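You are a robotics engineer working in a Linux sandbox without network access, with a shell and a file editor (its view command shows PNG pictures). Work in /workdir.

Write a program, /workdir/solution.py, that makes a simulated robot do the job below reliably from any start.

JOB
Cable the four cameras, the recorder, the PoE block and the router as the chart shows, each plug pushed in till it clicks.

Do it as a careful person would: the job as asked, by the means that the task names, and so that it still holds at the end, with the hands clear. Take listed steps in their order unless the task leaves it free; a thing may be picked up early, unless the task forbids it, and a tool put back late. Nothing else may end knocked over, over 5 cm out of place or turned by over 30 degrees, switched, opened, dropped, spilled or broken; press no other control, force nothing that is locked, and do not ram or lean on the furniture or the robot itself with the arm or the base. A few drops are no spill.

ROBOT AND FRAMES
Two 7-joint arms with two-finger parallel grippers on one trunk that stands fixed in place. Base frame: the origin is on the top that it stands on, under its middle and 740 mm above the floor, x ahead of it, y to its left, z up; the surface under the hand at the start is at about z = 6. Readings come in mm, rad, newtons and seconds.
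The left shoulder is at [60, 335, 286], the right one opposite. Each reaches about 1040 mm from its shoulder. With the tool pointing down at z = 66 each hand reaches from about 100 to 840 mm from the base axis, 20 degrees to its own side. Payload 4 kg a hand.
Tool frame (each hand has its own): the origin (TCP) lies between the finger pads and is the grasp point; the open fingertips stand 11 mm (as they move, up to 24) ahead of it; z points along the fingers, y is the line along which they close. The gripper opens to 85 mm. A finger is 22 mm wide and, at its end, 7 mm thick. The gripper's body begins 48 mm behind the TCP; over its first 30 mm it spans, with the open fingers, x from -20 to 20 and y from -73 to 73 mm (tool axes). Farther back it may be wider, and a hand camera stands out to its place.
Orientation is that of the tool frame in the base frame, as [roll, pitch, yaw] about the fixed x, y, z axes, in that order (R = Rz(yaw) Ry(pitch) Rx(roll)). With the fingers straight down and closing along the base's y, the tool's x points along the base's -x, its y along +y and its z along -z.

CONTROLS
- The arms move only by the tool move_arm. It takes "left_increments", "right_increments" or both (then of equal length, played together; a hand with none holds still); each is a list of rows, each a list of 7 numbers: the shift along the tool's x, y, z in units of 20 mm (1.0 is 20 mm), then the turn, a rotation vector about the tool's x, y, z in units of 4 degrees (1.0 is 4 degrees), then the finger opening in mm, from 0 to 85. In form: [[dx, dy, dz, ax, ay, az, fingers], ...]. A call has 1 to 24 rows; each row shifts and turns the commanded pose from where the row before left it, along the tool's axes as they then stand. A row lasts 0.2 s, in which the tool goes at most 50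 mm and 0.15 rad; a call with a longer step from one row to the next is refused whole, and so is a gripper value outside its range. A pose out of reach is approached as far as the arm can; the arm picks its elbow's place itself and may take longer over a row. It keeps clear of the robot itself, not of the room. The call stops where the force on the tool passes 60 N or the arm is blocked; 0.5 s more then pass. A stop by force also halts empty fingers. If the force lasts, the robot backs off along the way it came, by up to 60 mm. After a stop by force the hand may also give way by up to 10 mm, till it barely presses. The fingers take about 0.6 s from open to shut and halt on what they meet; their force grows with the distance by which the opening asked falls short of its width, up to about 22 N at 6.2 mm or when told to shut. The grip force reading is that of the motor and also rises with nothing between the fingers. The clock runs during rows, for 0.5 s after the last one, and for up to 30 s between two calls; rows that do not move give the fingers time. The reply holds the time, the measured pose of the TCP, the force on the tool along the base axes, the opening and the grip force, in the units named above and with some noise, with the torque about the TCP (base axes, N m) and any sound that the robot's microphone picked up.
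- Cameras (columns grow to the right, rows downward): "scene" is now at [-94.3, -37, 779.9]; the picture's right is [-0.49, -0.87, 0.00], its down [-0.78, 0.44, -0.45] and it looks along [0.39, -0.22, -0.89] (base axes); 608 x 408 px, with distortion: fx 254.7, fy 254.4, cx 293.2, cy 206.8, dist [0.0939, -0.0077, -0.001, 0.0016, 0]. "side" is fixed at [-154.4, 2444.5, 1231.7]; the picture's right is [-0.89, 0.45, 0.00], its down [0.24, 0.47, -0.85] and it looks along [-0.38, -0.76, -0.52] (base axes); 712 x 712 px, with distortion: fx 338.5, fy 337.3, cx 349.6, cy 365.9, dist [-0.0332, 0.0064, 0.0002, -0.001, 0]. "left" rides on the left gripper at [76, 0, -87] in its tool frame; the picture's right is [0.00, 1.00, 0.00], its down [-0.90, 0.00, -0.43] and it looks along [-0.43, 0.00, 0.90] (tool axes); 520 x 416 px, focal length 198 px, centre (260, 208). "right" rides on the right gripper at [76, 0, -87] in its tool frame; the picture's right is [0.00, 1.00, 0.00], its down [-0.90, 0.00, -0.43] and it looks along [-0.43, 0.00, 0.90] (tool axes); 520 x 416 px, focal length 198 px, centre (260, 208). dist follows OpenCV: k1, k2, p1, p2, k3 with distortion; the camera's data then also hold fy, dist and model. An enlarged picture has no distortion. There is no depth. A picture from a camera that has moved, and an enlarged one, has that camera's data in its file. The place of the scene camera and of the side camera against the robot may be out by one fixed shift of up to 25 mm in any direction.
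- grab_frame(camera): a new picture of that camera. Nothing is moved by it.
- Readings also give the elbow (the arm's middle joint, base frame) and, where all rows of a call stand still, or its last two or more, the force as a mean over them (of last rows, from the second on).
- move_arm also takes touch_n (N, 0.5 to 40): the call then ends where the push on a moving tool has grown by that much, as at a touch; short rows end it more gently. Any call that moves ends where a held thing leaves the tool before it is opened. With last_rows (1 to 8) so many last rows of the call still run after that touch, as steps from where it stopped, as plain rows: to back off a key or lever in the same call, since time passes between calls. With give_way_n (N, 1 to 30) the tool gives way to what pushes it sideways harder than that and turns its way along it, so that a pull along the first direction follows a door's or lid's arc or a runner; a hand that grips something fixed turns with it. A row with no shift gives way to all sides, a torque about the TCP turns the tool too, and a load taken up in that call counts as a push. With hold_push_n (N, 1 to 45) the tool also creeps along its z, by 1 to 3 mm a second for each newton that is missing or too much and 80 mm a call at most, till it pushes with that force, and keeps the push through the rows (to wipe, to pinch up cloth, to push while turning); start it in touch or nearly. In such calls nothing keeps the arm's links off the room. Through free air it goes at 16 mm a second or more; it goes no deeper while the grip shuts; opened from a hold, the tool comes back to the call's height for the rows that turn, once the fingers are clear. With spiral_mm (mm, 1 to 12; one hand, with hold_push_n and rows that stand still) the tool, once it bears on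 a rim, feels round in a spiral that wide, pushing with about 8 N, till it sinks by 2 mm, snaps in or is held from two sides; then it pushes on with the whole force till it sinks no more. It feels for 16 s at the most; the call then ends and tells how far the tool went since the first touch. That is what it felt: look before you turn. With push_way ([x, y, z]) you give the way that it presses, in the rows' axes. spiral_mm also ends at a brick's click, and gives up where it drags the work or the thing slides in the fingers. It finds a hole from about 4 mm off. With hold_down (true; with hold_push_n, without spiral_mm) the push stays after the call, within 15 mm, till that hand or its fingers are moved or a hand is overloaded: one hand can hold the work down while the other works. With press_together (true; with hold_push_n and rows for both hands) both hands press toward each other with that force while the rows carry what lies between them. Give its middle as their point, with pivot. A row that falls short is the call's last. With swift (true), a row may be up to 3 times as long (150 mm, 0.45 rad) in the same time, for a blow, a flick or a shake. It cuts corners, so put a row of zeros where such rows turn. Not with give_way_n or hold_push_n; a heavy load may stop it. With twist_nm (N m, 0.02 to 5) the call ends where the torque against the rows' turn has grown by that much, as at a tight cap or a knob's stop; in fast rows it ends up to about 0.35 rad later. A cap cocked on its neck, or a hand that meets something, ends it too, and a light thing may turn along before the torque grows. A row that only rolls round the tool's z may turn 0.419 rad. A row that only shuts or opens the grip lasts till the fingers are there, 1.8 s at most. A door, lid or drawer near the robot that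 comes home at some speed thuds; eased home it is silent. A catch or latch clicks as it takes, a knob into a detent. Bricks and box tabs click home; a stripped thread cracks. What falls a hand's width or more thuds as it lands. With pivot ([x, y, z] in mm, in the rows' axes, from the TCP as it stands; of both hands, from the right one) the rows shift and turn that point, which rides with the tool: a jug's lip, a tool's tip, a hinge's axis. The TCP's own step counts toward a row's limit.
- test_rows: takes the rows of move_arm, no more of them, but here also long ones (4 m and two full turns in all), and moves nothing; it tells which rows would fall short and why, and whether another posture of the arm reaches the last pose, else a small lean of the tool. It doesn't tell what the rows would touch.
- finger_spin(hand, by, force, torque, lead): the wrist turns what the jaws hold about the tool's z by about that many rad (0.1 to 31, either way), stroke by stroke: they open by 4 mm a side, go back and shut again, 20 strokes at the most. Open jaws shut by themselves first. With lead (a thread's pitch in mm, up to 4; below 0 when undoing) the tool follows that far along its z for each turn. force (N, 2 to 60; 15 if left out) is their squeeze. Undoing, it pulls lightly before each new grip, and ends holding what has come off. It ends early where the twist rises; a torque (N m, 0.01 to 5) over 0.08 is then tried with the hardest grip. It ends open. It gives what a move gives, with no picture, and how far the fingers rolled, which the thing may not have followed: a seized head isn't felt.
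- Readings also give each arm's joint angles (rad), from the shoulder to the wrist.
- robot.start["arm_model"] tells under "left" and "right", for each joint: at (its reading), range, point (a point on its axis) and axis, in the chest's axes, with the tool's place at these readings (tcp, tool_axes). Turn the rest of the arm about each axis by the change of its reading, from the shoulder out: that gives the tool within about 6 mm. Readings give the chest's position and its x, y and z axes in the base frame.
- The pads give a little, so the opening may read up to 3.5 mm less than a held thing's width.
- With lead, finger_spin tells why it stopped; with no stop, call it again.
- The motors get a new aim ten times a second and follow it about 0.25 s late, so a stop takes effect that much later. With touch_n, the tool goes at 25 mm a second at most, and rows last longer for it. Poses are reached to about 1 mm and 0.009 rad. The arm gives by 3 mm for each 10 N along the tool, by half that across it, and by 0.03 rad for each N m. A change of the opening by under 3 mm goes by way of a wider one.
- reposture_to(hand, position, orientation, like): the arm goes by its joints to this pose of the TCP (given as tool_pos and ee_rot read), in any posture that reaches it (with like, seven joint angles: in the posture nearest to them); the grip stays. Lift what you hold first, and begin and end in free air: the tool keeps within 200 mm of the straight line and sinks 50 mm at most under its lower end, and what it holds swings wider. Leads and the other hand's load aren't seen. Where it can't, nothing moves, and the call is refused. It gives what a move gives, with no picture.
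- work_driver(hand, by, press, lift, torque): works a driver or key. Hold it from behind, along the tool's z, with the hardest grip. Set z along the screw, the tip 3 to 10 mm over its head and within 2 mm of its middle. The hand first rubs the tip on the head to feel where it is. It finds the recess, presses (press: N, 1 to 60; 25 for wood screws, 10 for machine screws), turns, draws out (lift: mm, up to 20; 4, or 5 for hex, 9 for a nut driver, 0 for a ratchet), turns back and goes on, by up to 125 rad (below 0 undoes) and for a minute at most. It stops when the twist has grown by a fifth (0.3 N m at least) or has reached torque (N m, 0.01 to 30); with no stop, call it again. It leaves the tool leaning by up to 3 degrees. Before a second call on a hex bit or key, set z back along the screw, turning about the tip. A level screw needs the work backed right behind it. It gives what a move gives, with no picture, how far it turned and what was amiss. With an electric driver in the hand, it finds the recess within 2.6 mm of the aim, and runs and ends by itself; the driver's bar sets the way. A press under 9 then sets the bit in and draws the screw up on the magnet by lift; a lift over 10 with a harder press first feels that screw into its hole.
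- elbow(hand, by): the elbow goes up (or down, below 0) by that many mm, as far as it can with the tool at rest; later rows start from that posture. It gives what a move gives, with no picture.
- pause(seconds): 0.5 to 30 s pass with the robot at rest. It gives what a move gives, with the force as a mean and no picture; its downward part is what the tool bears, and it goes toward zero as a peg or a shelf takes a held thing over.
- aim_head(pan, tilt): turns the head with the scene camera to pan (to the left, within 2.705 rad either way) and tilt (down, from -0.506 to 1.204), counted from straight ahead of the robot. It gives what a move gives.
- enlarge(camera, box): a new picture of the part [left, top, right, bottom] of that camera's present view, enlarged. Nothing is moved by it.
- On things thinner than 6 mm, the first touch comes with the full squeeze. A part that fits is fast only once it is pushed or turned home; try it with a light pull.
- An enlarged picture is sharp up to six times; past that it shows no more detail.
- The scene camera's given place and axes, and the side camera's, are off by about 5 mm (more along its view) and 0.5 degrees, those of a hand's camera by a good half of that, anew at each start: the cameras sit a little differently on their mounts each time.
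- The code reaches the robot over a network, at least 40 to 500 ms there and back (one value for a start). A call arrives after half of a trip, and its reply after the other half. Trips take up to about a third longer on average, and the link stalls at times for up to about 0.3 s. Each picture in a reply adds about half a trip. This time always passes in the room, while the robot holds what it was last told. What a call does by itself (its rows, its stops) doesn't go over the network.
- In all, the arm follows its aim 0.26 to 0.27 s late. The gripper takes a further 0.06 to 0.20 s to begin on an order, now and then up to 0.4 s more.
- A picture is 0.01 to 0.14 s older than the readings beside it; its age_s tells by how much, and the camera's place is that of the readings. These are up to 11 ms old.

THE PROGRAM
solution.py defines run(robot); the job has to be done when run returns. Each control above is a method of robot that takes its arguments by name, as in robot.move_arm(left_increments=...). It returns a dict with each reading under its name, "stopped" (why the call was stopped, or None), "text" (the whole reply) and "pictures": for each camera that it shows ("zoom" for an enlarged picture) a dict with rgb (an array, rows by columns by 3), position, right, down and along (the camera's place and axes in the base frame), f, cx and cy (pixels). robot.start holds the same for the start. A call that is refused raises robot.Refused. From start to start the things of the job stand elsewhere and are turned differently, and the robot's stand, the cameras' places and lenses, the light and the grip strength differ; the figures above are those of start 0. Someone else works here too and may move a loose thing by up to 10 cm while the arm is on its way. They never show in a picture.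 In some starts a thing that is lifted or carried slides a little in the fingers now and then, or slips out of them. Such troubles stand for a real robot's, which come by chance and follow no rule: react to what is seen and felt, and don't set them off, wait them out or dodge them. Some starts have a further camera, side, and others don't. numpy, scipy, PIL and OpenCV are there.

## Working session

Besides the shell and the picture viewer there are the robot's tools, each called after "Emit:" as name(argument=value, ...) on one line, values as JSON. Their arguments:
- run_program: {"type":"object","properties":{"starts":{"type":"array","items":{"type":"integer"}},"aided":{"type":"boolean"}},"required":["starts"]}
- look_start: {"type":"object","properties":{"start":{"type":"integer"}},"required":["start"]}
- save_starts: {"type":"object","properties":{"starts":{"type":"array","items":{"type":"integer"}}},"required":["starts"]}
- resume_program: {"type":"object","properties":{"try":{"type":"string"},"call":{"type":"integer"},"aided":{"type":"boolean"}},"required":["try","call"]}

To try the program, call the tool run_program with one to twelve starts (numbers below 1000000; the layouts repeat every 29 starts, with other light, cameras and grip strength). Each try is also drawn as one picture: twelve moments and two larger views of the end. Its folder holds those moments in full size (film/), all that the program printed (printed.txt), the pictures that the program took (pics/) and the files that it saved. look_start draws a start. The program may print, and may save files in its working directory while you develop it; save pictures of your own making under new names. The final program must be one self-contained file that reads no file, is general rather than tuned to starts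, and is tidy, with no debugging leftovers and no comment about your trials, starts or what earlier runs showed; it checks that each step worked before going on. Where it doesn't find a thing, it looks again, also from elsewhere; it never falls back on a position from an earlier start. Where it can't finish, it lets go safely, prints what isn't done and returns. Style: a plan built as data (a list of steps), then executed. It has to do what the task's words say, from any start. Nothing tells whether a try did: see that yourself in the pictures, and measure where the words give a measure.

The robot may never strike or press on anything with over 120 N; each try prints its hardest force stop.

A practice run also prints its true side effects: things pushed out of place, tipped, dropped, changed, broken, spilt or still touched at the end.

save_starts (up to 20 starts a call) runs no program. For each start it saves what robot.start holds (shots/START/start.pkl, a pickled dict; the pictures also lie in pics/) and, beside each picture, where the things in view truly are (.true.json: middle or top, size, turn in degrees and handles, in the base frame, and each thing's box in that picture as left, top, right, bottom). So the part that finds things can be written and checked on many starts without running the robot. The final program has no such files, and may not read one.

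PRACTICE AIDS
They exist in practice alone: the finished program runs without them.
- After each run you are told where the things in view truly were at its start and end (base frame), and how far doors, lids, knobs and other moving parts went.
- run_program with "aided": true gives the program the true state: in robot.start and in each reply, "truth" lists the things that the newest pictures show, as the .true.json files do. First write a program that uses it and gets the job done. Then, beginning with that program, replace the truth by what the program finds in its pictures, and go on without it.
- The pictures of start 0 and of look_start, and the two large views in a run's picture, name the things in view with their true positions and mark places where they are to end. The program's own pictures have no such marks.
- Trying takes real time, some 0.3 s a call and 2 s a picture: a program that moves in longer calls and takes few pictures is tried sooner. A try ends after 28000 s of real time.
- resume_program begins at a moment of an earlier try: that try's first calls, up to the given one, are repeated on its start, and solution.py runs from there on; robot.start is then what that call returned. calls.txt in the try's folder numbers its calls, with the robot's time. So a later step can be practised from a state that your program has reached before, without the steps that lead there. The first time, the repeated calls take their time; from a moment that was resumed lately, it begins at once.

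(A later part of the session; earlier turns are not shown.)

```bash
cd /workdir; sed -n 1,380p src/g_job.py
```

```text
# ---------------------------------------------------------------- the robot at its bench

# The chart: each lead's colour and its two ports, the left one first.
CHART = {'white': ('camera A', 'recorder PoE 1'),
         'orange': ('camera C', 'recorder PoE 3'),
         'red': ('camera B', 'recorder PoE 2'),
         'black': ('recorder LAN', 'router 1'),
         'pink': ('PoE block 1', 'camera D'),
         'purple': ('router 2', 'PoE block uplink')}

SURVEY_X = -130                             # how far before the row the leads lie as a rule
TILES = [(SURVEY_X, y) for y in (-430, -160, 110)]   # three views along the row show the whole bench
STANDBY = Pose.at((-150, -30, 75), dip=20)  # where a plug waits while its socket is being taken hold of


def socket_place(name, y):
    """Where a socket lies at that y along the row, as far forward as its cable reaches."""
    return np.array([FEET - np.sqrt(CABLE ** 2 - (y - SOCKETS[name]) ** 2), y, SOCKET_AXIS])


def place_of(port):
    return socket_place(port, (87 + SOCKETS[port]) / 2) if port in SOCKETS else np.array(PORTS[port], float)


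class Cell:
    """The robot, what it last reported, and which ports have their plugs."""

    def __init__(self, robot):
        self.robot, self.reply, self.row, self.clicks, self.seated = robot, robot.start, None, 0, set()
        LOG[:] = [self]  #dev
        self.left, self.right = Arm(self, 'left'), Arm(self, 'right')
        self.left.other, self.right.other = self.right, self.left
        self.sockets = {name: Socket(self, name) for name in SOCKETS}

    def call(self, control, **arguments):
        if self.reply['time'] > CAP: note('CAP'); raise SystemExit  #dev
        try:
            reply = getattr(self.robot, control)(**arguments)
        except self.robot.Refused as refusal:
            note('   refused', str(refusal)[:200])  #dev
            raise Trouble(f'the robot refused {control}') from refusal
        self.n = getattr(self, "n", 0) + 1  #dev
        if control != 'enlarge':
            self.reply = reply
        if reply.get('heard') not in (None, 'snap'): note('   HEARD', reply.get('heard'))  #dev
        self.clicks += 'snap' in str(reply.get('heard'))
        return reply

    def port(self, name):
        return self.row * Pose(place_of(name))

    def arms_for(self, y):
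        """Both arms, the one that suits that y better first."""
        return sorted((self.left, self.right), key=lambda arm: arm.side * (100 - y) + 100 * arm.parked)

    def learn(self):
        """Finds the row of devices, and learns how each hand's camera sits."""
        arms = self.left, self.right
        for heading in (0, 25, -25):
            if all(arm.row is None for arm in arms):
                self.row = find_row([arm.look(arm.pose([0, 0, 200]), 2000) for arm in arms])
            note('row', self.row)  #dev
            try:
                for arm in arms:
                    if arm.row is None:
                        arm.other.park()
                        arm.learn_camera()
                return
            except Trouble as trouble:
                note('TROUBLE', trouble)  #dev
                for arm in arms:
                    arm.travel(arm.pose.at_height(350), hand_at((450, 200 * arm.side - 50, 350), heading))
        raise Trouble('the recorder was not found')

    def survey(self, spot):
        """Looks down on the bench about that spot before the row."""
        middle = self.row([*np.clip(spot, (-220, -480), (SURVEY_X, 200)), 0])
        arm = self.arms_for(middle[1])[0]
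        arm.other.park()
        arm.travel(arm.pose.at_height(max(arm.pose.p[2], 150)), hand_at(middle + (45, 0, 290)), opening=85)
        view = arm.look(middle, 500)
        keep(view, 'survey')  #dev
        return Scene(view, self.row, middle[:2] - (190, 250), middle[:2] + (190, 250), 1.0)

    def free(self, arm):
        """Puts down what a hand holds, a plug well before the ports, and lifts the hand clear."""
        with suppress(Trouble):
            if arm.load is not None:
                ahead = self.row.inverse()(arm.pose(arm.load.p))[0] + 60
                if arm.reading('opening') < 17 and ahead > 1:
                    arm.nudge(arm.pose.moved(x=-ahead), force=6)
                put_down(arm, 5.5)
        with suppress(Trouble):
            if arm.load is not None or arm.pose.p[2] < 70:
                arm.grip(min(85, max(arm.opening, arm.reading('opening') + 9)))
                arm.load = None
            if arm.pose.p[2] < 140:
                rise(arm)

    def attempt(self, action, *arguments):
        """Tells whether the action worked; if it didn't, the hands let go safely."""
        try:
            action(*arguments)
            return True
        except Trouble as trouble:
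            note('TROUBLE', trouble)  #dev
        self.free(self.right)
        self.free(self.left)
        for arm in (self.left, self.right, self.left):
            if gap_between(self.left.body(), self.right.body()) < 30:
                with suppress(Trouble):
                    arm.park()
        return False


# ---------------------------------------------------------------- the two kinds of port

def plug_in(cell, arm, colour, name):
    """Pushes the held plug into a device's port."""
    def sight():
        port = arm.row * Pose(PORTS[name])
        arm.move(tip_to(arm, Port(port), -10))
        seen, score = OPENING.fit([see_held(arm, colour)], port, (0, 2.5, 2.5, 0, 0, 0), (1.0, 0.6))
        note('opening', port.inverse() * seen, score)  #dev
        return Port(seen if score > 0.4 else port)

    push_in(arm, sight)
    cell.seated.add(name)
    let_go(arm)


class Socket:
    """A bullet camera's loose socket, which the left hand handles."""

    def __init__(self, cell, name):
        self.cell, self.name, self.holder = cell, name, cell.left
        self.caught = False   # whether a cable is known to hold it back

    def find(self):
        """A view of the socket, its pose, and the other socket's if that shows."""
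        arm, row = self.holder, self.cell.row
        for x, y, heading in ((95, 90, 0), (60, 130, -25), (60, 60, 25)):
            arm.travel(arm.pose.at_height(max(arm.pose.p[2], 190)), hand_at(row([x, y, 190]), heading), opening=85)
            view = arm.look(row([80, 90, 20]), 300)
            keep(view, 'sockets')  #dev
            sockets = find_sockets(view, row)
            if self.name in sockets:
                return view, sockets.pop(self.name), next(iter(sockets.values()), None)
        raise Trouble(f'the socket of {self.name} was not found')

    def place(self, y):
        return self.cell.row * Pose(socket_place(self.name, y))

    def route(self, socket, lean):
        """The hand's way to the socket, and with that to where it is held."""
        hand, place = socket * socket_hold(lean), self.place(87)
        return [hand.ahead(z=-140), hand.ahead(z=-50), hand, hand.moved(z=30), place.moved(z=30) * socket_hold(lean),
                place * socket_hold(lean), place * socket_hold(HOLDER_LEAN + 6)]

    def lean_for(self, socket):
        """A lean at which the hand has room to take the socket, or None."""
        to_row = self.cell.row.inverse()
        if room_at(to_row(socket([(x, y, 15) for x in (3, 25) for y in (-27, 27)]))).min() < 1:
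            return None
        leans = (20, 28, 10) if to_row(socket.p)[0] > 125 else (10, 0, 20)
        return next((lean for lean in leans if self.holder.can(self.route(socket, lean))), None)

    def slide(self, socket):
        """Slides the socket, under the shut fingers' tips, forward and away from the devices beside it."""
        arm, (x, y, _) = self.holder, self.cell.row.inverse()(socket.p)
        lean = 25 * (x > 100)
        top = tips_at(socket(LABEL + 2 * X) + lean / 3 * X, lean, 0)
        way = self.cell.row.R @ np.clip((max(10, min(x - 15, 70)) - x, 87 + np.clip(87 - y, -12, 12) - y, 0), -45, 45)
        arm.travel(top.ahead(z=-110), top.ahead(z=-40), then=[top, top.moved(*way)], opening=0)
        arm.nudge(top.moved(z=12), force=4)
        arm.nudge(top.moved(z=-4), force=3, mm=2.5)
        note('SLIDE', x, y, way, arm.pose.p - top.p)  #dev
        arm.move(arm.aim.moved(*way), mm=3, hold_push_n=4, push_way=(-top.R[2]).tolist())
        note('slid', arm.pose.p - top.p, arm.reading('contact_force'))  #dev
        arm.nudge(arm.pose.ahead(z=-40), force=8)

    def make_room(self):
        """Finds the socket, sliding it till the hand can take it; gives what find does, and the hand's lean."""
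        for _ in range(4):
            view, socket, other = self.find()
            lean = self.lean_for(socket)
            if lean is not None:
                return view, socket, other, lean
            self.slide(socket)
        raise Trouble(f'the hand has no room at the socket of {self.name}')

    def grip(self, socket, other, lean, rolled):
        """A grip from above or, where the other socket lies close by, by sliding in between the two."""
        def crowding(x, opening):
            if other is None:
                return 0
            body = np.abs(socket.inverse()(other(grid((0, 30), (-10, 11)))) - (14 + x) * X)
            return ((body[:, 0] < 13) & (body[:, 1] < opening / 2 + 11)).sum() / 8

        hold, wide = socket_hold(lean), 35 if rolled else 28
        entries = [Entry(crowding(0, wide), wide)]
        for x, opening in ((26, 22), (38, 14), (-27, 14)):
            way = [hold.moved(x), hold.moved(x / 2)]
            if (room_at(self.cell.row.inverse()((socket * way[0])(HAND_BALLS[:, :3]))) - HAND_BALLS[:, 3]).min() > -3:
                entries.append(Entry(2 + (x < 0) + crowding(x, opening), opening, way))
        return Grip(hold, 23 if rolled else 21, 3, sorted(entries, key=lambda entry: entry.cost)[:3])

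    def take(self, view, socket, other, lean, shut):
        """Grips the socket after a closer look; gives its pose."""
        arm, route = self.holder, self.route(socket, lean)
        arm.travel(route[0], then=route[1:], opening=34)
        if not arm.nudge(route[1], force=5):
            raise Trouble(f'the way to the socket of {self.name} is blocked')
        views = [view, arm.look(socket(LABEL), 90)]
        keep(views[1], 'socket')  #dev
        socket, score = SOCKET.fit(views, socket, (6, 4, 8, 40, 15, 10), (1.5, 0.8), 480)
        note('socket near', self.cell.row.inverse() * socket, score, 'lean', lean)  #dev
        if score < 0.4:
            raise Trouble(f'the socket of {self.name} is no longer where it was seen')
        rolled = abs(socket.angles[2]) > 12   # a twisted cable may stand it on an edge
        socket = socket.level().at_height(socket.p[2] if socket.p[2] > SOCKET_AXIS + 2 + 5 * rolled else SOCKET_AXIS)
        take(arm, socket, self.grip(socket, other, lean, rolled), shut)
        arm.load = Pose(arm.load.p * (1, 0, 1), socket_hold(lean).R.T)
        return socket

    def draw_to(self, goal, force):
        """Draws the held socket to the goal, giving its cable slack where that catches; tells whether it got there."""
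        for _ in range(3):
            if self.holder.nudge(goal * self.holder.load.inverse(), force=force):
                return True
            self.holder.nudge(self.holder.pose.moved(x=20), force=10)
        return False

    def untangle(self):
        """Works the socket off any cables that lie across its opening."""
        view, socket, other, lean = self.make_room()
        if self.caught or other is not None and np.linalg.norm(other(45 * X) - socket.p) < 25:
            self.caught, y = True, 87 + 0.65 * (SOCKETS[self.name] - 87)
            socket = self.take(view, socket, other, lean, shut=0)
            carry(self.holder, [socket.moved(z=10)])
            up = self.draw_to(self.cell.row * Pose.at((82, y, 88), dip=20), force=17)
            keep(self.holder.look(self.holder.pose.p, 200), 'raised')  #dev
            self.caught = not self.draw_to(self.place(y).at_height(30), force=17)
            note('PULLED', up, not self.caught)  #dev
            keep(self.holder.look(self.holder.pose.p, 200), 'parted')  #dev
            put_down(self.holder, SOCKET_AXIS)
            let_go(self.holder)

    def set_down(self, scene, colour, other):
        """Lays the held socket flat on the bench, clear of the other one and of the leads."""
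        def crowding(y):
            place = self.place(y)
            cost = scene.covered(place, (-45, 30), (-17, 18), but=colour) / 10 + abs(y - place_of(self.name)[1]) / 10
            if other is not None:
                taken = other(grid((-45 if self.cell.seated & SOCKETS.keys() else 0, 50), (0, 1)))
                cost += 2 * max(0, 34 - cdist(place(grid((-20, 30), (0, 1))), taken).min())
            return cost + max(0, abs(y - 87) - 18) / 3

        arm, choices = self.holder, list(range(57, 118, 6))
        while choices:
            y = min(choices, key=crowding)
            choices = [later for later in choices if abs(later - y) > 15]
            if not self.draw_to(self.place(y).moved(z=30), force=7):
                self.caught = True
                raise Trouble(f'the cable of {self.name} is caught')
            height = put_down(arm, SOCKET_AXIS)
            note('landed', self.cell.row.inverse() * arm.pose * arm.load, arm.reading('contact_force'))  #dev
            if height < SOCKET_AXIS + 3:
                arm.nudge(arm.aim.moved(y=np.clip(y, 69, 105) - y), force=6, mm=5)
                arm.move(arm.aim.moved(x=5 * (arm.reading('contact_force')[0] > 2.2)), mm=5)
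                return
            arm.nudge(arm.aim.moved(z=25), force=8)
        raise Trouble(f'the socket of {self.name} found no flat place')

    def hold(self, scene, colour):
        """Holds the socket on the bench, facing forward, with the hand leaning out of the plug's way."""
        arm = self.holder
        view, socket, other, lean = self.make_room()
        socket = self.take(view, socket, other, lean, shut=17.5)   # loosely, so that it can swivel in the fingers
        carry(arm, [socket.moved(z=35)])
        self.set_down(scene, colour, other)
        socket = arm.aim * arm.load
        leans = np.linspace(lean_of(arm.load), HOLDER_LEAN, 7)[1:]
        if not arm.nudge(*(socket * socket_hold(lean) for lean in leans), force=12, mm=12):
            raise Trouble(f'the hand could not lean over the socket of {self.name}')
        self.flatten()
        note('pressed', socket.inverse() * arm.pose * socket_hold(HOLDER_LEAN).inverse(), arm.reading('contact_force'))  #dev
        arm.load = arm.pose.inverse() * socket.at_height(SOCKET_AXIS)
        arm.grip(0)
        self.see()

    def flatten(self):
        """Presses the socket, which has tipped with the hand, flat on the bench."""
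        for _ in range(7):
            self.holder.move(self.holder.aim.moved(z=-1.5), mm=1, rest=3)
            note('   press', self.holder.pose.p[2], self.holder.reading('contact_force'))  #dev
            if self.holder.reading('contact_force')[2] > 9:
                break
        self.holder.move(self.holder.aim.moved(z=1.5), mm=1, rest=3)

    def see(self):
        """Measures how the socket lies in the holder's fingers; gives the view."""
        holder = self.holder
        expected = (holder.pose * holder.load).level().at_height(SOCKET_AXIS)
        view = holder.look(expected([-5, 0, 5]), 85)
        keep(view, 'holder', load=(holder.load.p, holder.load.R))  #dev
        socket, score = SOCKET.fit([view], expected, (9, 2, 0, 0, 0, 4), (1.5, 0.7))
        socket, share = SOCKET.refine([view], socket, socket, (3, 3, 0.01, 0.01, 0.01, 2))
        front = (socket.inverse() * holder.pose)([11, 0, fingertips(21)])[0]
        note('socket held', expected.inverse() * socket, score, share, 'front', front)  #dev
        if score < 0.4 or front < -2.5 or not 18.5 < holder.reading('opening') < 23.5:
            raise Trouble(f'the socket of {self.name} does not sit well in the fingers')
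        holder.load = holder.pose.inverse() * socket
        return view

    def sight(self, arm, colour):
        """The socket's port by the plug hand's readings: the holder sees how far it is, the plug hand how high."""
        holder = self.holder
        arm.move(tip_to(arm, Port(holder.pose * holder.load), -9))
        behind, above = see_held(arm, colour), self.see()
        plug, latch = arm.pose * arm.load, with_latch(Pattern(), 1.0)
        seen, score = latch.fit([above], plug, (6, 4, 0, 0, 0, 0), (1.2, 0.6))
        seen, share = latch.refine([above], seen, seen, (3, 3, 0.01, 0.01, 0.01, 0.5))
        note('plug from holder', plug.inverse() * seen, score, share)  #dev
        port = (holder.pose * holder.load).moved(*(plug(TIP * X) - seen(TIP * X)) * (score > 0.3))
        seen, score = NOTCH.fit([behind], port.moved(z=2), (0, 2, 5, 0, 0, 0), (0.8, 0.5))
        note('notch', port.inverse() * seen, score)  #dev
        return Port(seen if score > 0.45 else port, holder)

    def join(self, arm, colour, scene):
        """Pushes the plug that the arm holds into the socket, and lays the two where the other socket has room."""
        for tries_left in (3, 2, 1, 0):
            try:
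                if self.caught:
                    self.untangle()
                self.hold(scene, colour)
                break
            except Trouble as trouble:
                note('TROUBLE', trouble)  #dev
                if not tries_left:
                    raise
                self.cell.free(self.holder)
        socket = self.holder.pose * self.holder.load
        carry(arm, [socket.ahead(-TIP - 45, 0, 30), socket.ahead(-TIP - 10)])
        push_in(arm, lambda: self.sight(arm, colour))
        self.cell.seated.add(self.name)
        let_go(self.holder)
        self.holder.move(self.holder.aim.moved(z=100))
        self.holder.park()
        if not SOCKETS.keys() <= self.cell.seated:
            y = self.cell.row.inverse()(socket.p)[1]
            arm.nudge(arm.aim.moved(z=12), arm.aim.moved(x=4, y=(52 if y < 90 else 125) - y, z=12), force=7)
            put_down(arm, SOCKET_AXIS)
        let_go(arm)


# ---------------------------------------------------------------- a lead on its way

HANG = 320   # a lead that is held this high by one plug hangs clear of the bench
PORT_LEANS, RELAY_LEANS = (0, -10, 12), (0, -12, 15, -25, 28, -38)
PLUG_LINE = np.outer([-30, -18, -5, 8], X)

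Trip = namedtuple('Trip', 'arm lean lookout way')
Pick = namedtuple('Pick', 'cost plug port kind trip')   # with no trip to its port, the plug is only laid elsewhere


def side_of(colour, port):
    """On which side of the plug for that port the other one lies: 1 for its left."""
    return -1 if port == CHART[colour][0] else 1


def rest_of(colour, port):
    """Where, in the row's frame, the other plug comes to rest while only that port has its plug."""
    side = side_of(colour, port)
    return Pose.at(place_of(port) + (-52, 123 * side, 0), 20 * side).at_height(5)


def lifted(start, goal):
```

```bash
cd /workdir; sed -n 381,760p src/g_job.py
```

```text
    """A plug's way when its whole lead goes along, which keeps its shape if it goes straight up and straight down."""
    turned = Pose(start.p, goal.R).moved(x=min(0, goal.p[0] - start.p[0]))
    return [pose.level().at_height(HANG) for pose in (start, turned, goal)] + [goal]


def toppled(start, goal, side):
    """The same for a lead that is held by its cable: that stands on its edge, and is led over to lie on that side."""
    return [*lifted(start, goal.ahead(y=95 * side).at_height(135)), goal.ahead(y=35 * side).at_height(80), goal]


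def swung(start, goal, swing):
    """A plug's way low over the bench, turning by swing, and down to the goal."""
    return [Pose.at(start.p + (goal.p - start.p) * u, start.heading + swing * u, goal.angles[1] * u).at_height(70)
            for u in np.linspace(0, 1, 2 + int(abs(swing) / 60))] + [goal]


def lookouts(plug, lean):
    """The hand's poses for a look down on a plug, the better one first."""
    return [hand_at(plug.level()([55, 0, 0]), plug.heading, min(lean, 0)).at_height(128), poised(plug, lean).at_height(128)]


def poised(plug, lean):
    """The hand's pose before it comes down on a plug, from which it sees that from behind."""
    return (plug.level() * plug_hold(lean)).moved(z=45)


class Lead:
    def __init__(self, cell, colour):
        self.cell, self.colour, self.ports = cell, colour, CHART[colour]
        self.home = np.array([SURVEY_X, np.mean([place_of(port)[1] for port in self.ports])])
        self.last_seen = self.home   # the middle of the view that shows its loose plugs best
        self.tried = []

    @property
    def open_ports(self):
        return [port for port in self.ports if port not in self.cell.seated]

    @property
    def anchor(self):
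        """The port that one end is in already, if any."""
        return next((self.cell.port(port) for port in self.ports if port in self.cell.seated), None)

    def other_port(self, port):
        return self.ports[port == self.ports[0]]

    def is_due(self, port):
        """A loose socket gets its plug last, for it couldn't hold the lead in place."""
        return port not in SOCKETS or self.anchor is not None

    # ------------------------------------------------------------ finding it

    def is_anchored_at(self, point):
        ports = [self.cell.port(port) for port in self.ports if port in self.cell.seated - SOCKETS.keys()]
        return any((np.abs(port.inverse()(point)[:2]) < (45, 9)).all() for port in ports)

    def loose_plugs(self, scene):
        """(score, pose) for the plugs that still lack their ports."""
        return [(score, plug) for score, plug in scene.plugs(self.colour)
                if score > 0.5 or not self.is_anchored_at(plug(BOOT * X))][:len(self.open_ports)]

    def note_place(self, points):
        self.last_seen = np.minimum(self.cell.row.inverse()(points).mean(0)[:2] - (50, 0), (SURVEY_X, FAR))

    def look_for(self):
        """The scene about the lead's ports, the scene that shows the lead best, and its loose plugs in that."""
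        def is_near(a, b, mm):
            return np.linalg.norm((a - b) * (1.5, 1)) < mm

        tiles = sorted(np.array(TILES), key=lambda spot: abs(spot[1] - self.last_seen[1]))
        spots, visited, sights = [self.home, self.last_seen, *tiles], [], []
        while spots and len(sights) < 6:
            spot = spots.pop(0)
            if any(is_near(spot, other, 90) for other in visited):
                continue
            scene = self.cell.survey(spot)
            plugs, points = self.loose_plugs(scene), scene.plan.points[scene.lead(self.colour)]
            note('plugs', self.colour, [(round(float(score), 2), self.cell.row.inverse() * plug) for score, plug in plugs])  #dev
            plain = [plug.p for score, plug in plugs if score > PLAIN]
            visited.append(spot)
            sights.append(((len(points) > 600, len(plain), len(points)), scene, plugs))
            if len(points) > 600:
                self.note_place(plain or points + 50 * X)
                if plain and is_near(self.last_seen, spot, 160 if len(plain) == len(self.open_ports) else 90):
                    break
                spots = [self.last_seen, *([] if plain else spots)]
        return sights[0][1], *max(sights, key=lambda sight: sight[0])[1:]

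    def port_for(self, scene, plug, others):
        """The port for a plug, by the leg of the lead's U that it ends, and whether that is plain to see."""
        if self.anchor is not None:
            return self.open_ports[0], True
        offset = (plug.inverse()(others[0].p)[1] - others[0].inverse()(plug.p)[1]) / 4 if others else scene.offset(self.colour, plug)
        return self.ports[int(offset > 0)], abs(offset) > 15

    # ------------------------------------------------------------ choosing what to do

    def swing(self, plug, port):
        """How far the plug is to turn on its way, so that the lead ends without a loop."""
        heading = wrapped(plug.heading - self.cell.row.heading)
        if self.anchor is None:
            return -heading
        bent = 90 if plug.p[1] > self.anchor.p[1] else 270
        return (0 if port == self.ports[0] else 360) - (bent + wrapped(heading - bent))

    def trip(self, plug, way, arms, leans):
        """How the plug can be picked up and taken along the way, or None."""
        hands = sorted(itertools.product(arms, leans), key=lambda hand: 20 * arms.index(hand[0]) + abs(hand[1]))
        for rank, (arm, lean) in itertools.product((0, 1), hands):
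            lookout = lookouts(plug, lean)[rank]
            if arm.can([lookout, poised(plug, lean), *(pose * plug_hold(lean) for pose in (lying(plug), *way))]):
                return Trip(arm, lean, lookout, way)
        return None

    def trip_to(self, plug, port):
        """How the plug can be taken from the bench to a stop before its port, and then into that; or None."""
        inside = self.cell.port(port).ahead(SEATED - TIP)
        stop = self.cell.row * STANDBY if port in SOCKETS else inside.ahead(-SEATED - 10)
        if self.anchor is None:
            way = [*lifted(plug, stop.ahead(-10).at_height(45)), stop, inside]
        else:
            way = [*swung(plug, stop, self.swing(plug, port)), inside]
        if port in SOCKETS:
            return self.trip(plug, way, [self.cell.right], [JOIN_LEAN])
        return self.trip(plug, way, self.cell.arms_for((plug.p[1] + inside.p[1]) / 2), PORT_LEANS)

    def picks(self, home, scene, plugs):
        """The ways to get hold of the lead, each with a cost."""
        room = home.room(but=self.colour)
        for score, plug in plugs:
            port, sure = self.port_for(scene, plug, [other for plain, other in plugs if other is not plug and plain > PLAIN])
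            trip = self.trip_to(plug, port) if sure and self.is_due(port) else None
            cost = 3 * (score < PLAIN) + min(6, boot_grip(scene, plug, self.colour, trip.lean if trip else 0).entries[0].cost)
            if trip is None:
                cost += 6
            elif self.anchor is None:
                rest = self.cell.row * rest_of(self.colour, port)
                cost += abs(trip.lean) / 20 + min(4, max(0, 28 - home.plan.value(room, rest(PLUG_LINE)).min()) / 5)
            yield Pick(cost, plug, port, 'boot', trip)
            yield Pick(11 + 3 * (score < PLAIN), plug, port, 'cable', None)
        for end in scene.cable_ends(self.colour):
            if self.anchor is None or np.linalg.norm(end.p - self.anchor.p) > 50:
                yield Pick(16, end, self.port_for(scene, end, [])[0], 'end', None)

    def choose(self, picks):
        """The cheapest pick, shunning what was tried in vain."""
        def cost(pick):
            return pick.cost + 4 * sum(np.linalg.norm(pick.plug.p - old.plug.p) < 15 and pick.kind == old.kind for old in self.tried)

        pick = min(picks, key=cost, default=None)
        if pick is None:
            raise Trouble(f'the {self.colour} lead was not found')
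        note('pick', cost(pick), pick.port, self.cell.row.inverse() * pick.plug, pick.kind, pick.trip and (pick.trip.arm.name, pick.trip.lean))  #dev
        self.tried.append(pick)
        return pick

    # ------------------------------------------------------------ doing it

    def look_down(self, plug, trip):
        """The scene close around a plug."""
        arm = trip.arm
        arm.other.park()
        arm.travel(arm.pose.at_height(max(arm.pose.p[2], 150)), trip.lookout.at_height(150), trip.lookout, opening=28,
                   then=[poised(plug, trip.lean), *(pose * plug_hold(trip.lean) for pose in (lying(plug), *trip.way))])
        middle = plug([-20, 0, 0])
        view = arm.look(middle, 210)
        keep(view, 'above_' + self.colour, guess=(plug.p, plug.R))  #dev
        return Scene(view, self.cell.row, middle[:2] - 85, middle[:2] + 85, 0.5)

    def inspect(self, scene, plug, trip):
        """Looks at a plug from behind as well; gives its pose, and whether its latch is up."""
        near = [pose for _, pose in scene.plugs(self.colour) if np.linalg.norm(pose.p - plug.p) < 25
                and abs(wrapped(pose.heading - plug.heading)) < 30]
        if not near:
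            raise Trouble(f'the {self.colour} plug is no longer where it was seen')
        trip.arm.move(poised(near[0], trip.lean), rest=1)
        views = [scene.view, trip.arm.look(near[0].p, 90)]
        keep(views[1], 'behind_' + self.colour, guess=(near[0].p, near[0].R))  #dev
        pattern = plug_pattern(self.colour, 1.2)
        plug, score = pattern.fit(views, near[0].moved(z=3), (5, 4, 6, 15, 15, 8), (1.5, 0.7))
        plug, share = pattern.refine(views, plug, plug, (5, 5, 5, 10, 10, 10))
        latch = with_latch(Pattern(), 1.2).scores(views, plug, np.zeros((1, 6)), 0.7)[0]
        note('inspect', self.colour, self.cell.row.inverse() * plug, score, share, latch)  #dev
        return (plug, True) if latch > 0.27 else (near[0], False)

    def advance(self):
        """Takes a loose plug into its port, or else lays it so that this can be done."""
        note('ADVANCE', self.colour, self.open_ports, 'call', getattr(self.cell, 'n', 0))  #dev
        home, wide, plugs = self.look_for()
        _, plug, port, kind, direct = self.choose(self.picks(home, wide, plugs))
        trip = direct or self.trip(plug, [], self.cell.arms_for(plug.p[1]), RELAY_LEANS)
        if trip is None:
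            raise Trouble(f'no hand reaches the {self.colour} plug')
        scene, upside_down = self.look_down(plug, trip), kind == 'end'
        if kind == 'boot':
            plug, latch_up = self.inspect(scene, plug, trip)
            if not latch_up:
                kind, upside_down = 'cable', scene.covered(plug, (3, 23), (-5, 6), but=self.colour) < 25
        if kind == 'boot' and direct:
            self.connect(trip, scene, plug, port, home)
        else:
            port = self.other_port(port) if upside_down and self.anchor is None else port
            grip_on = boot_grip if kind == 'boot' else cable_grip
            self.relay(wide, scene, plug, port, (grip_on(scene, plug, self.colour, lean) for lean in RELAY_LEANS))

    def connect(self, trip, scene, plug, port, home):
        """Picks a plug up and pushes it into its port."""
        arm = trip.arm
        pick_up(arm, scene, plug, self.colour, boot_grip(scene, plug, self.colour, trip.lean))
        see_held(arm, self.colour)
        if port in SOCKETS and lean_of(arm.load) < JOIN_LEAN - 6:
            raise Trouble(f'the {self.colour} plug has turned in the fingers')
        carry(arm, trip.way[:-1], then=trip.way[-1:])
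        self.last_seen = self.home
        if port in SOCKETS:
            self.cell.sockets[port].join(arm, self.colour, home)
        else:
            plug_in(self.cell, arm, self.colour, port)
        note('SEATED', self.colour, port)  #dev

    def relay(self, wide, scene, plug, port, grips):
        """Lays a plug at a clear place, as the one for that port."""
        start = lying(plug)
        hands = ((arm, grip) for grip in grips if grip for arm in self.cell.arms_for(start.p[1]))
        hands = list(itertools.islice(((arm, grip) for arm, grip in hands if arm.can([start * grip.hold])), 4))
        for spot, (arm, grip) in itertools.product(self.clear_spots(wide, plug, port), hands):
            over = spot.moved(z=20)
            if self.anchor is not None:
                way = swung(start, over, wrapped(spot.heading - start.heading))
            else:
                way = lifted(start, over) if grip.width > 10 else toppled(start, over, side_of(self.colour, port))
            route = [pose * grip.hold for pose in (start.moved(z=45), start, *way, spot)]
            if arm.can(route):
                break
        else:
            raise Trouble(f'the {self.colour} plug cannot be laid elsewhere')
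        note('RELAY', arm.name, grip.width, lean_of(grip.hold.inverse()), 'to', self.cell.row.inverse() * spot, port)  #dev
        arm.other.park()
        arm.travel(arm.pose.at_height(max(arm.pose.p[2], 110)), route[0].at_height(110), route[0], then=route[1:])
        pick_up(arm, scene, plug, self.colour, grip)
        self.note_place([spot.p])
        carry(arm, way, then=[spot])
        put_down(arm, 5.5)
        let_go(arm)

    def clear_spots(self, scene, plug, port):
        """Poses at which the plug would lie free, the best for its way to the port first."""
        room, goal = scene.room(but=self.colour), self.cell.port(port).ahead(-75)
        if self.anchor is not None:
            rest = self.cell.row * rest_of(self.colour, self.other_port(port))
            spots = [rest.ahead(x, y) for x in (0, -30, -60) for y in (0, -20, 20)]
            return sorted(spots, key=lambda spot: -min(28, scene.plan.value(room, spot(PLUG_LINE)).min()))
        points = scene.plan.points[::12, ::12].reshape(-1, 3)
        points = points[np.abs(self.cell.row.inverse()(points)[:, 0] + 105) < 60]
        lines = np.vstack([PLUG_LINE, PLUG_LINE + (-13, 110 * side_of(self.colour, port), 0)])
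        spots, chosen = [], []
        for part in (1, 0.7, 0.4):
            facing = Pose.at((0, 0, 0), plug.heading + np.clip(self.swing(plug, port) * part, -130, 130))
            clear = scene.plan.value(room, points[:, None] + facing(lines)).min(1)
            worth = np.minimum(clear, 28) - np.linalg.norm(points - goal.p, axis=1) / 12 + 4 * part
            spots += [(value, facing.moved(*point)) for value, point in zip(worth, points)]
        for _, spot in sorted(spots, key=lambda entry: -entry[0]):
            if len(chosen) < 24 and all(np.linalg.norm(spot.p - other.p) + abs(wrapped(spot.heading - other.heading)) > 45
                                        for other in chosen):
                chosen.append(spot)
        return chosen


# ---------------------------------------------------------------- the plan

Step = namedtuple('Step', 'action arguments')

# A loose lead in the row's frame: its left and right boot (None if hidden), its points, and how much of others lies on it.
Lie = namedtuple('Lie', 'boots points under')


def loop_of(colour):
    """Roughly where a lead lies once both its plugs are in."""
    left, right = (place_of(port)[1] for port in CHART[colour])
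    around = np.linspace(0, np.pi, 60)
    depth = np.sqrt(180 ** 2 - (0.6 * (left - right)) ** 2)
    return np.column_stack([-depth * np.sqrt(np.abs(np.sin(around))), right + (left - right) * np.cos(around / 2) ** 2])


def hindrance(lies, colour, earlier):
    """How hard a lead is to deal with when the earlier ones are plugged in and the rest still lie loose."""
    def crowding(point, things, reach):
        return 1 if point is None else np.clip((reach - cdist([point], np.vstack([[(FAR, FAR)], *things])).min()) / 16, 0, 1)

    later = set(CHART) - earlier - {colour}
    cost = 100 * (colour == 'red' and 'orange' in later)   # camera C's socket may lie on camera B's cable
    if colour not in lies:
        return cost + len(later)
    loops, loose = [loop_of(other) for other in earlier], [lies[other].points for other in later if other in lies]
    boots = [5 * crowding(boot, loops + loose, 26) for boot in lies[colour].boots]
    rests = [rest_of(colour, port)(-10 * X)[:2] for port in CHART[colour]]
    rests = [6 * crowding(rest, loops, 34) + 3 * crowding(rest, loose, 26) for rest in rests]
    cost += min(sum(lies[colour].under[other] for other in later) / 8, 5)
    if CHART[colour][0] not in SOCKETS:
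        return cost + min(np.add(boots, rests))
    before_sockets = any(((points[:, 0] > -55) & (np.abs(points[:, 1] - 86) < 35)).any() for points in loose)
    return cost + min(boots[0] + 4, boots[1]) + rests[1] + 4 * before_sockets + 1.5 * ('white' in later)


class Job:
    def __init__(self, robot):
        self.cell = Cell(robot)
        self.leads = {colour: Lead(self.cell, colour) for colour in CHART}

    def see_leads(self):
        """How each lead lies, from the view that shows it best."""
        lies, ranks, to_row = {}, {}, self.cell.row.inverse()
        for spot in TILES:
            scene = self.cell.survey(spot)
            for colour, lead in self.leads.items():
                plugs = [plug for score, plug in scene.plugs(colour)[:2] if score > PLAIN]
                boots = {lead.port_for(scene, plug, [other for other in plugs if other is not plug])[0]: to_row(plug(BOOT * X))[:2]
                         for plug in plugs}
                rank = len(boots), -sum(abs(y - spot[1]) for _, y in boots.values())
                if rank > ranks.get(colour, (0, 0)):
                    ranks[colour] = rank
                    lead.note_place([plug.p for plug in plugs])
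                    lies[colour] = Lie([boots.get(port) for port in lead.ports],
                                       to_row(scene.plan.points[scene.lead(colour)])[::7, :2], scene.lying_on(colour))
        return lies

    def make_plan(self):
        """The steps: the leads in the order that hinders least, a look over the work, and what is left."""
        lies = self.see_leads()
        costs = {(colour, earlier): hindrance(lies, colour, earlier) for colour in CHART for count in range(len(CHART))
                 for earlier in map(frozenset, itertools.combinations(set(CHART) - {colour}, count))}
        order = min(itertools.permutations(CHART),
                    key=lambda order: sum(costs[colour, frozenset(order[:i])] for i, colour in enumerate(order)))
        note('PLAN', [(colour, round(float(costs[colour, frozenset(order[:i])]), 1)) for i, colour in enumerate(order)])  #dev
        connecting = [Step(self.connect, (colour,)) for colour in order]
        checking = [Step(self.cell.attempt, (self.check, spot)) for spot in TILES]
        return [Step(self.untangle, ('camera C',)), *connecting * 3, *checking, *connecting * 3]

    def untangle(self, name):
        socket = self.cell.sockets[name]
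        for _ in range(5):
            if self.cell.attempt(self.cell.right.park) and self.cell.attempt(socket.untangle) and not socket.caught:
                return

    def connect(self, colour):
        """Works on a lead till it is in, or has failed twice."""
        lead, failures = self.leads[colour], 0
        for _ in range(5):
            if lead.open_ports and failures < 2:
                failures += not self.cell.attempt(lead.advance)

    def check(self, spot):
        """Takes back each port about that spot which is empty while a plug of its lead lies loose."""
        scene = self.cell.survey(spot)
        for colour, ports in CHART.items():
            empty = {port for port in ports if port in PORTS and scene.is_empty(self.cell.port(port), colour)}
            if empty & self.cell.seated: note('EMPTY', colour, empty)  #dev
            if empty & self.cell.seated and any(score > 0.5 for score, _ in scene.plugs(colour)):
                self.cell.seated -= empty


CAP = 1900  #dev
def run(robot):
    job = Job(robot)
    try:
        job.cell.learn()
        for step in job.make_plan():
            step.action(*step.arguments)
    except Trouble as trouble:
        print(trouble)
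    for arm in (job.cell.left, job.cell.right):
        job.cell.free(arm)
        with suppress(Trouble):
            arm.park()
    missing = [f'{colour} to {port}' for colour, lead in job.leads.items() for port in lead.open_ports]
    note('END', missing)  #dev
    print('not done: ' + ', '.join(missing) if missing else 'all plugs are in')
```

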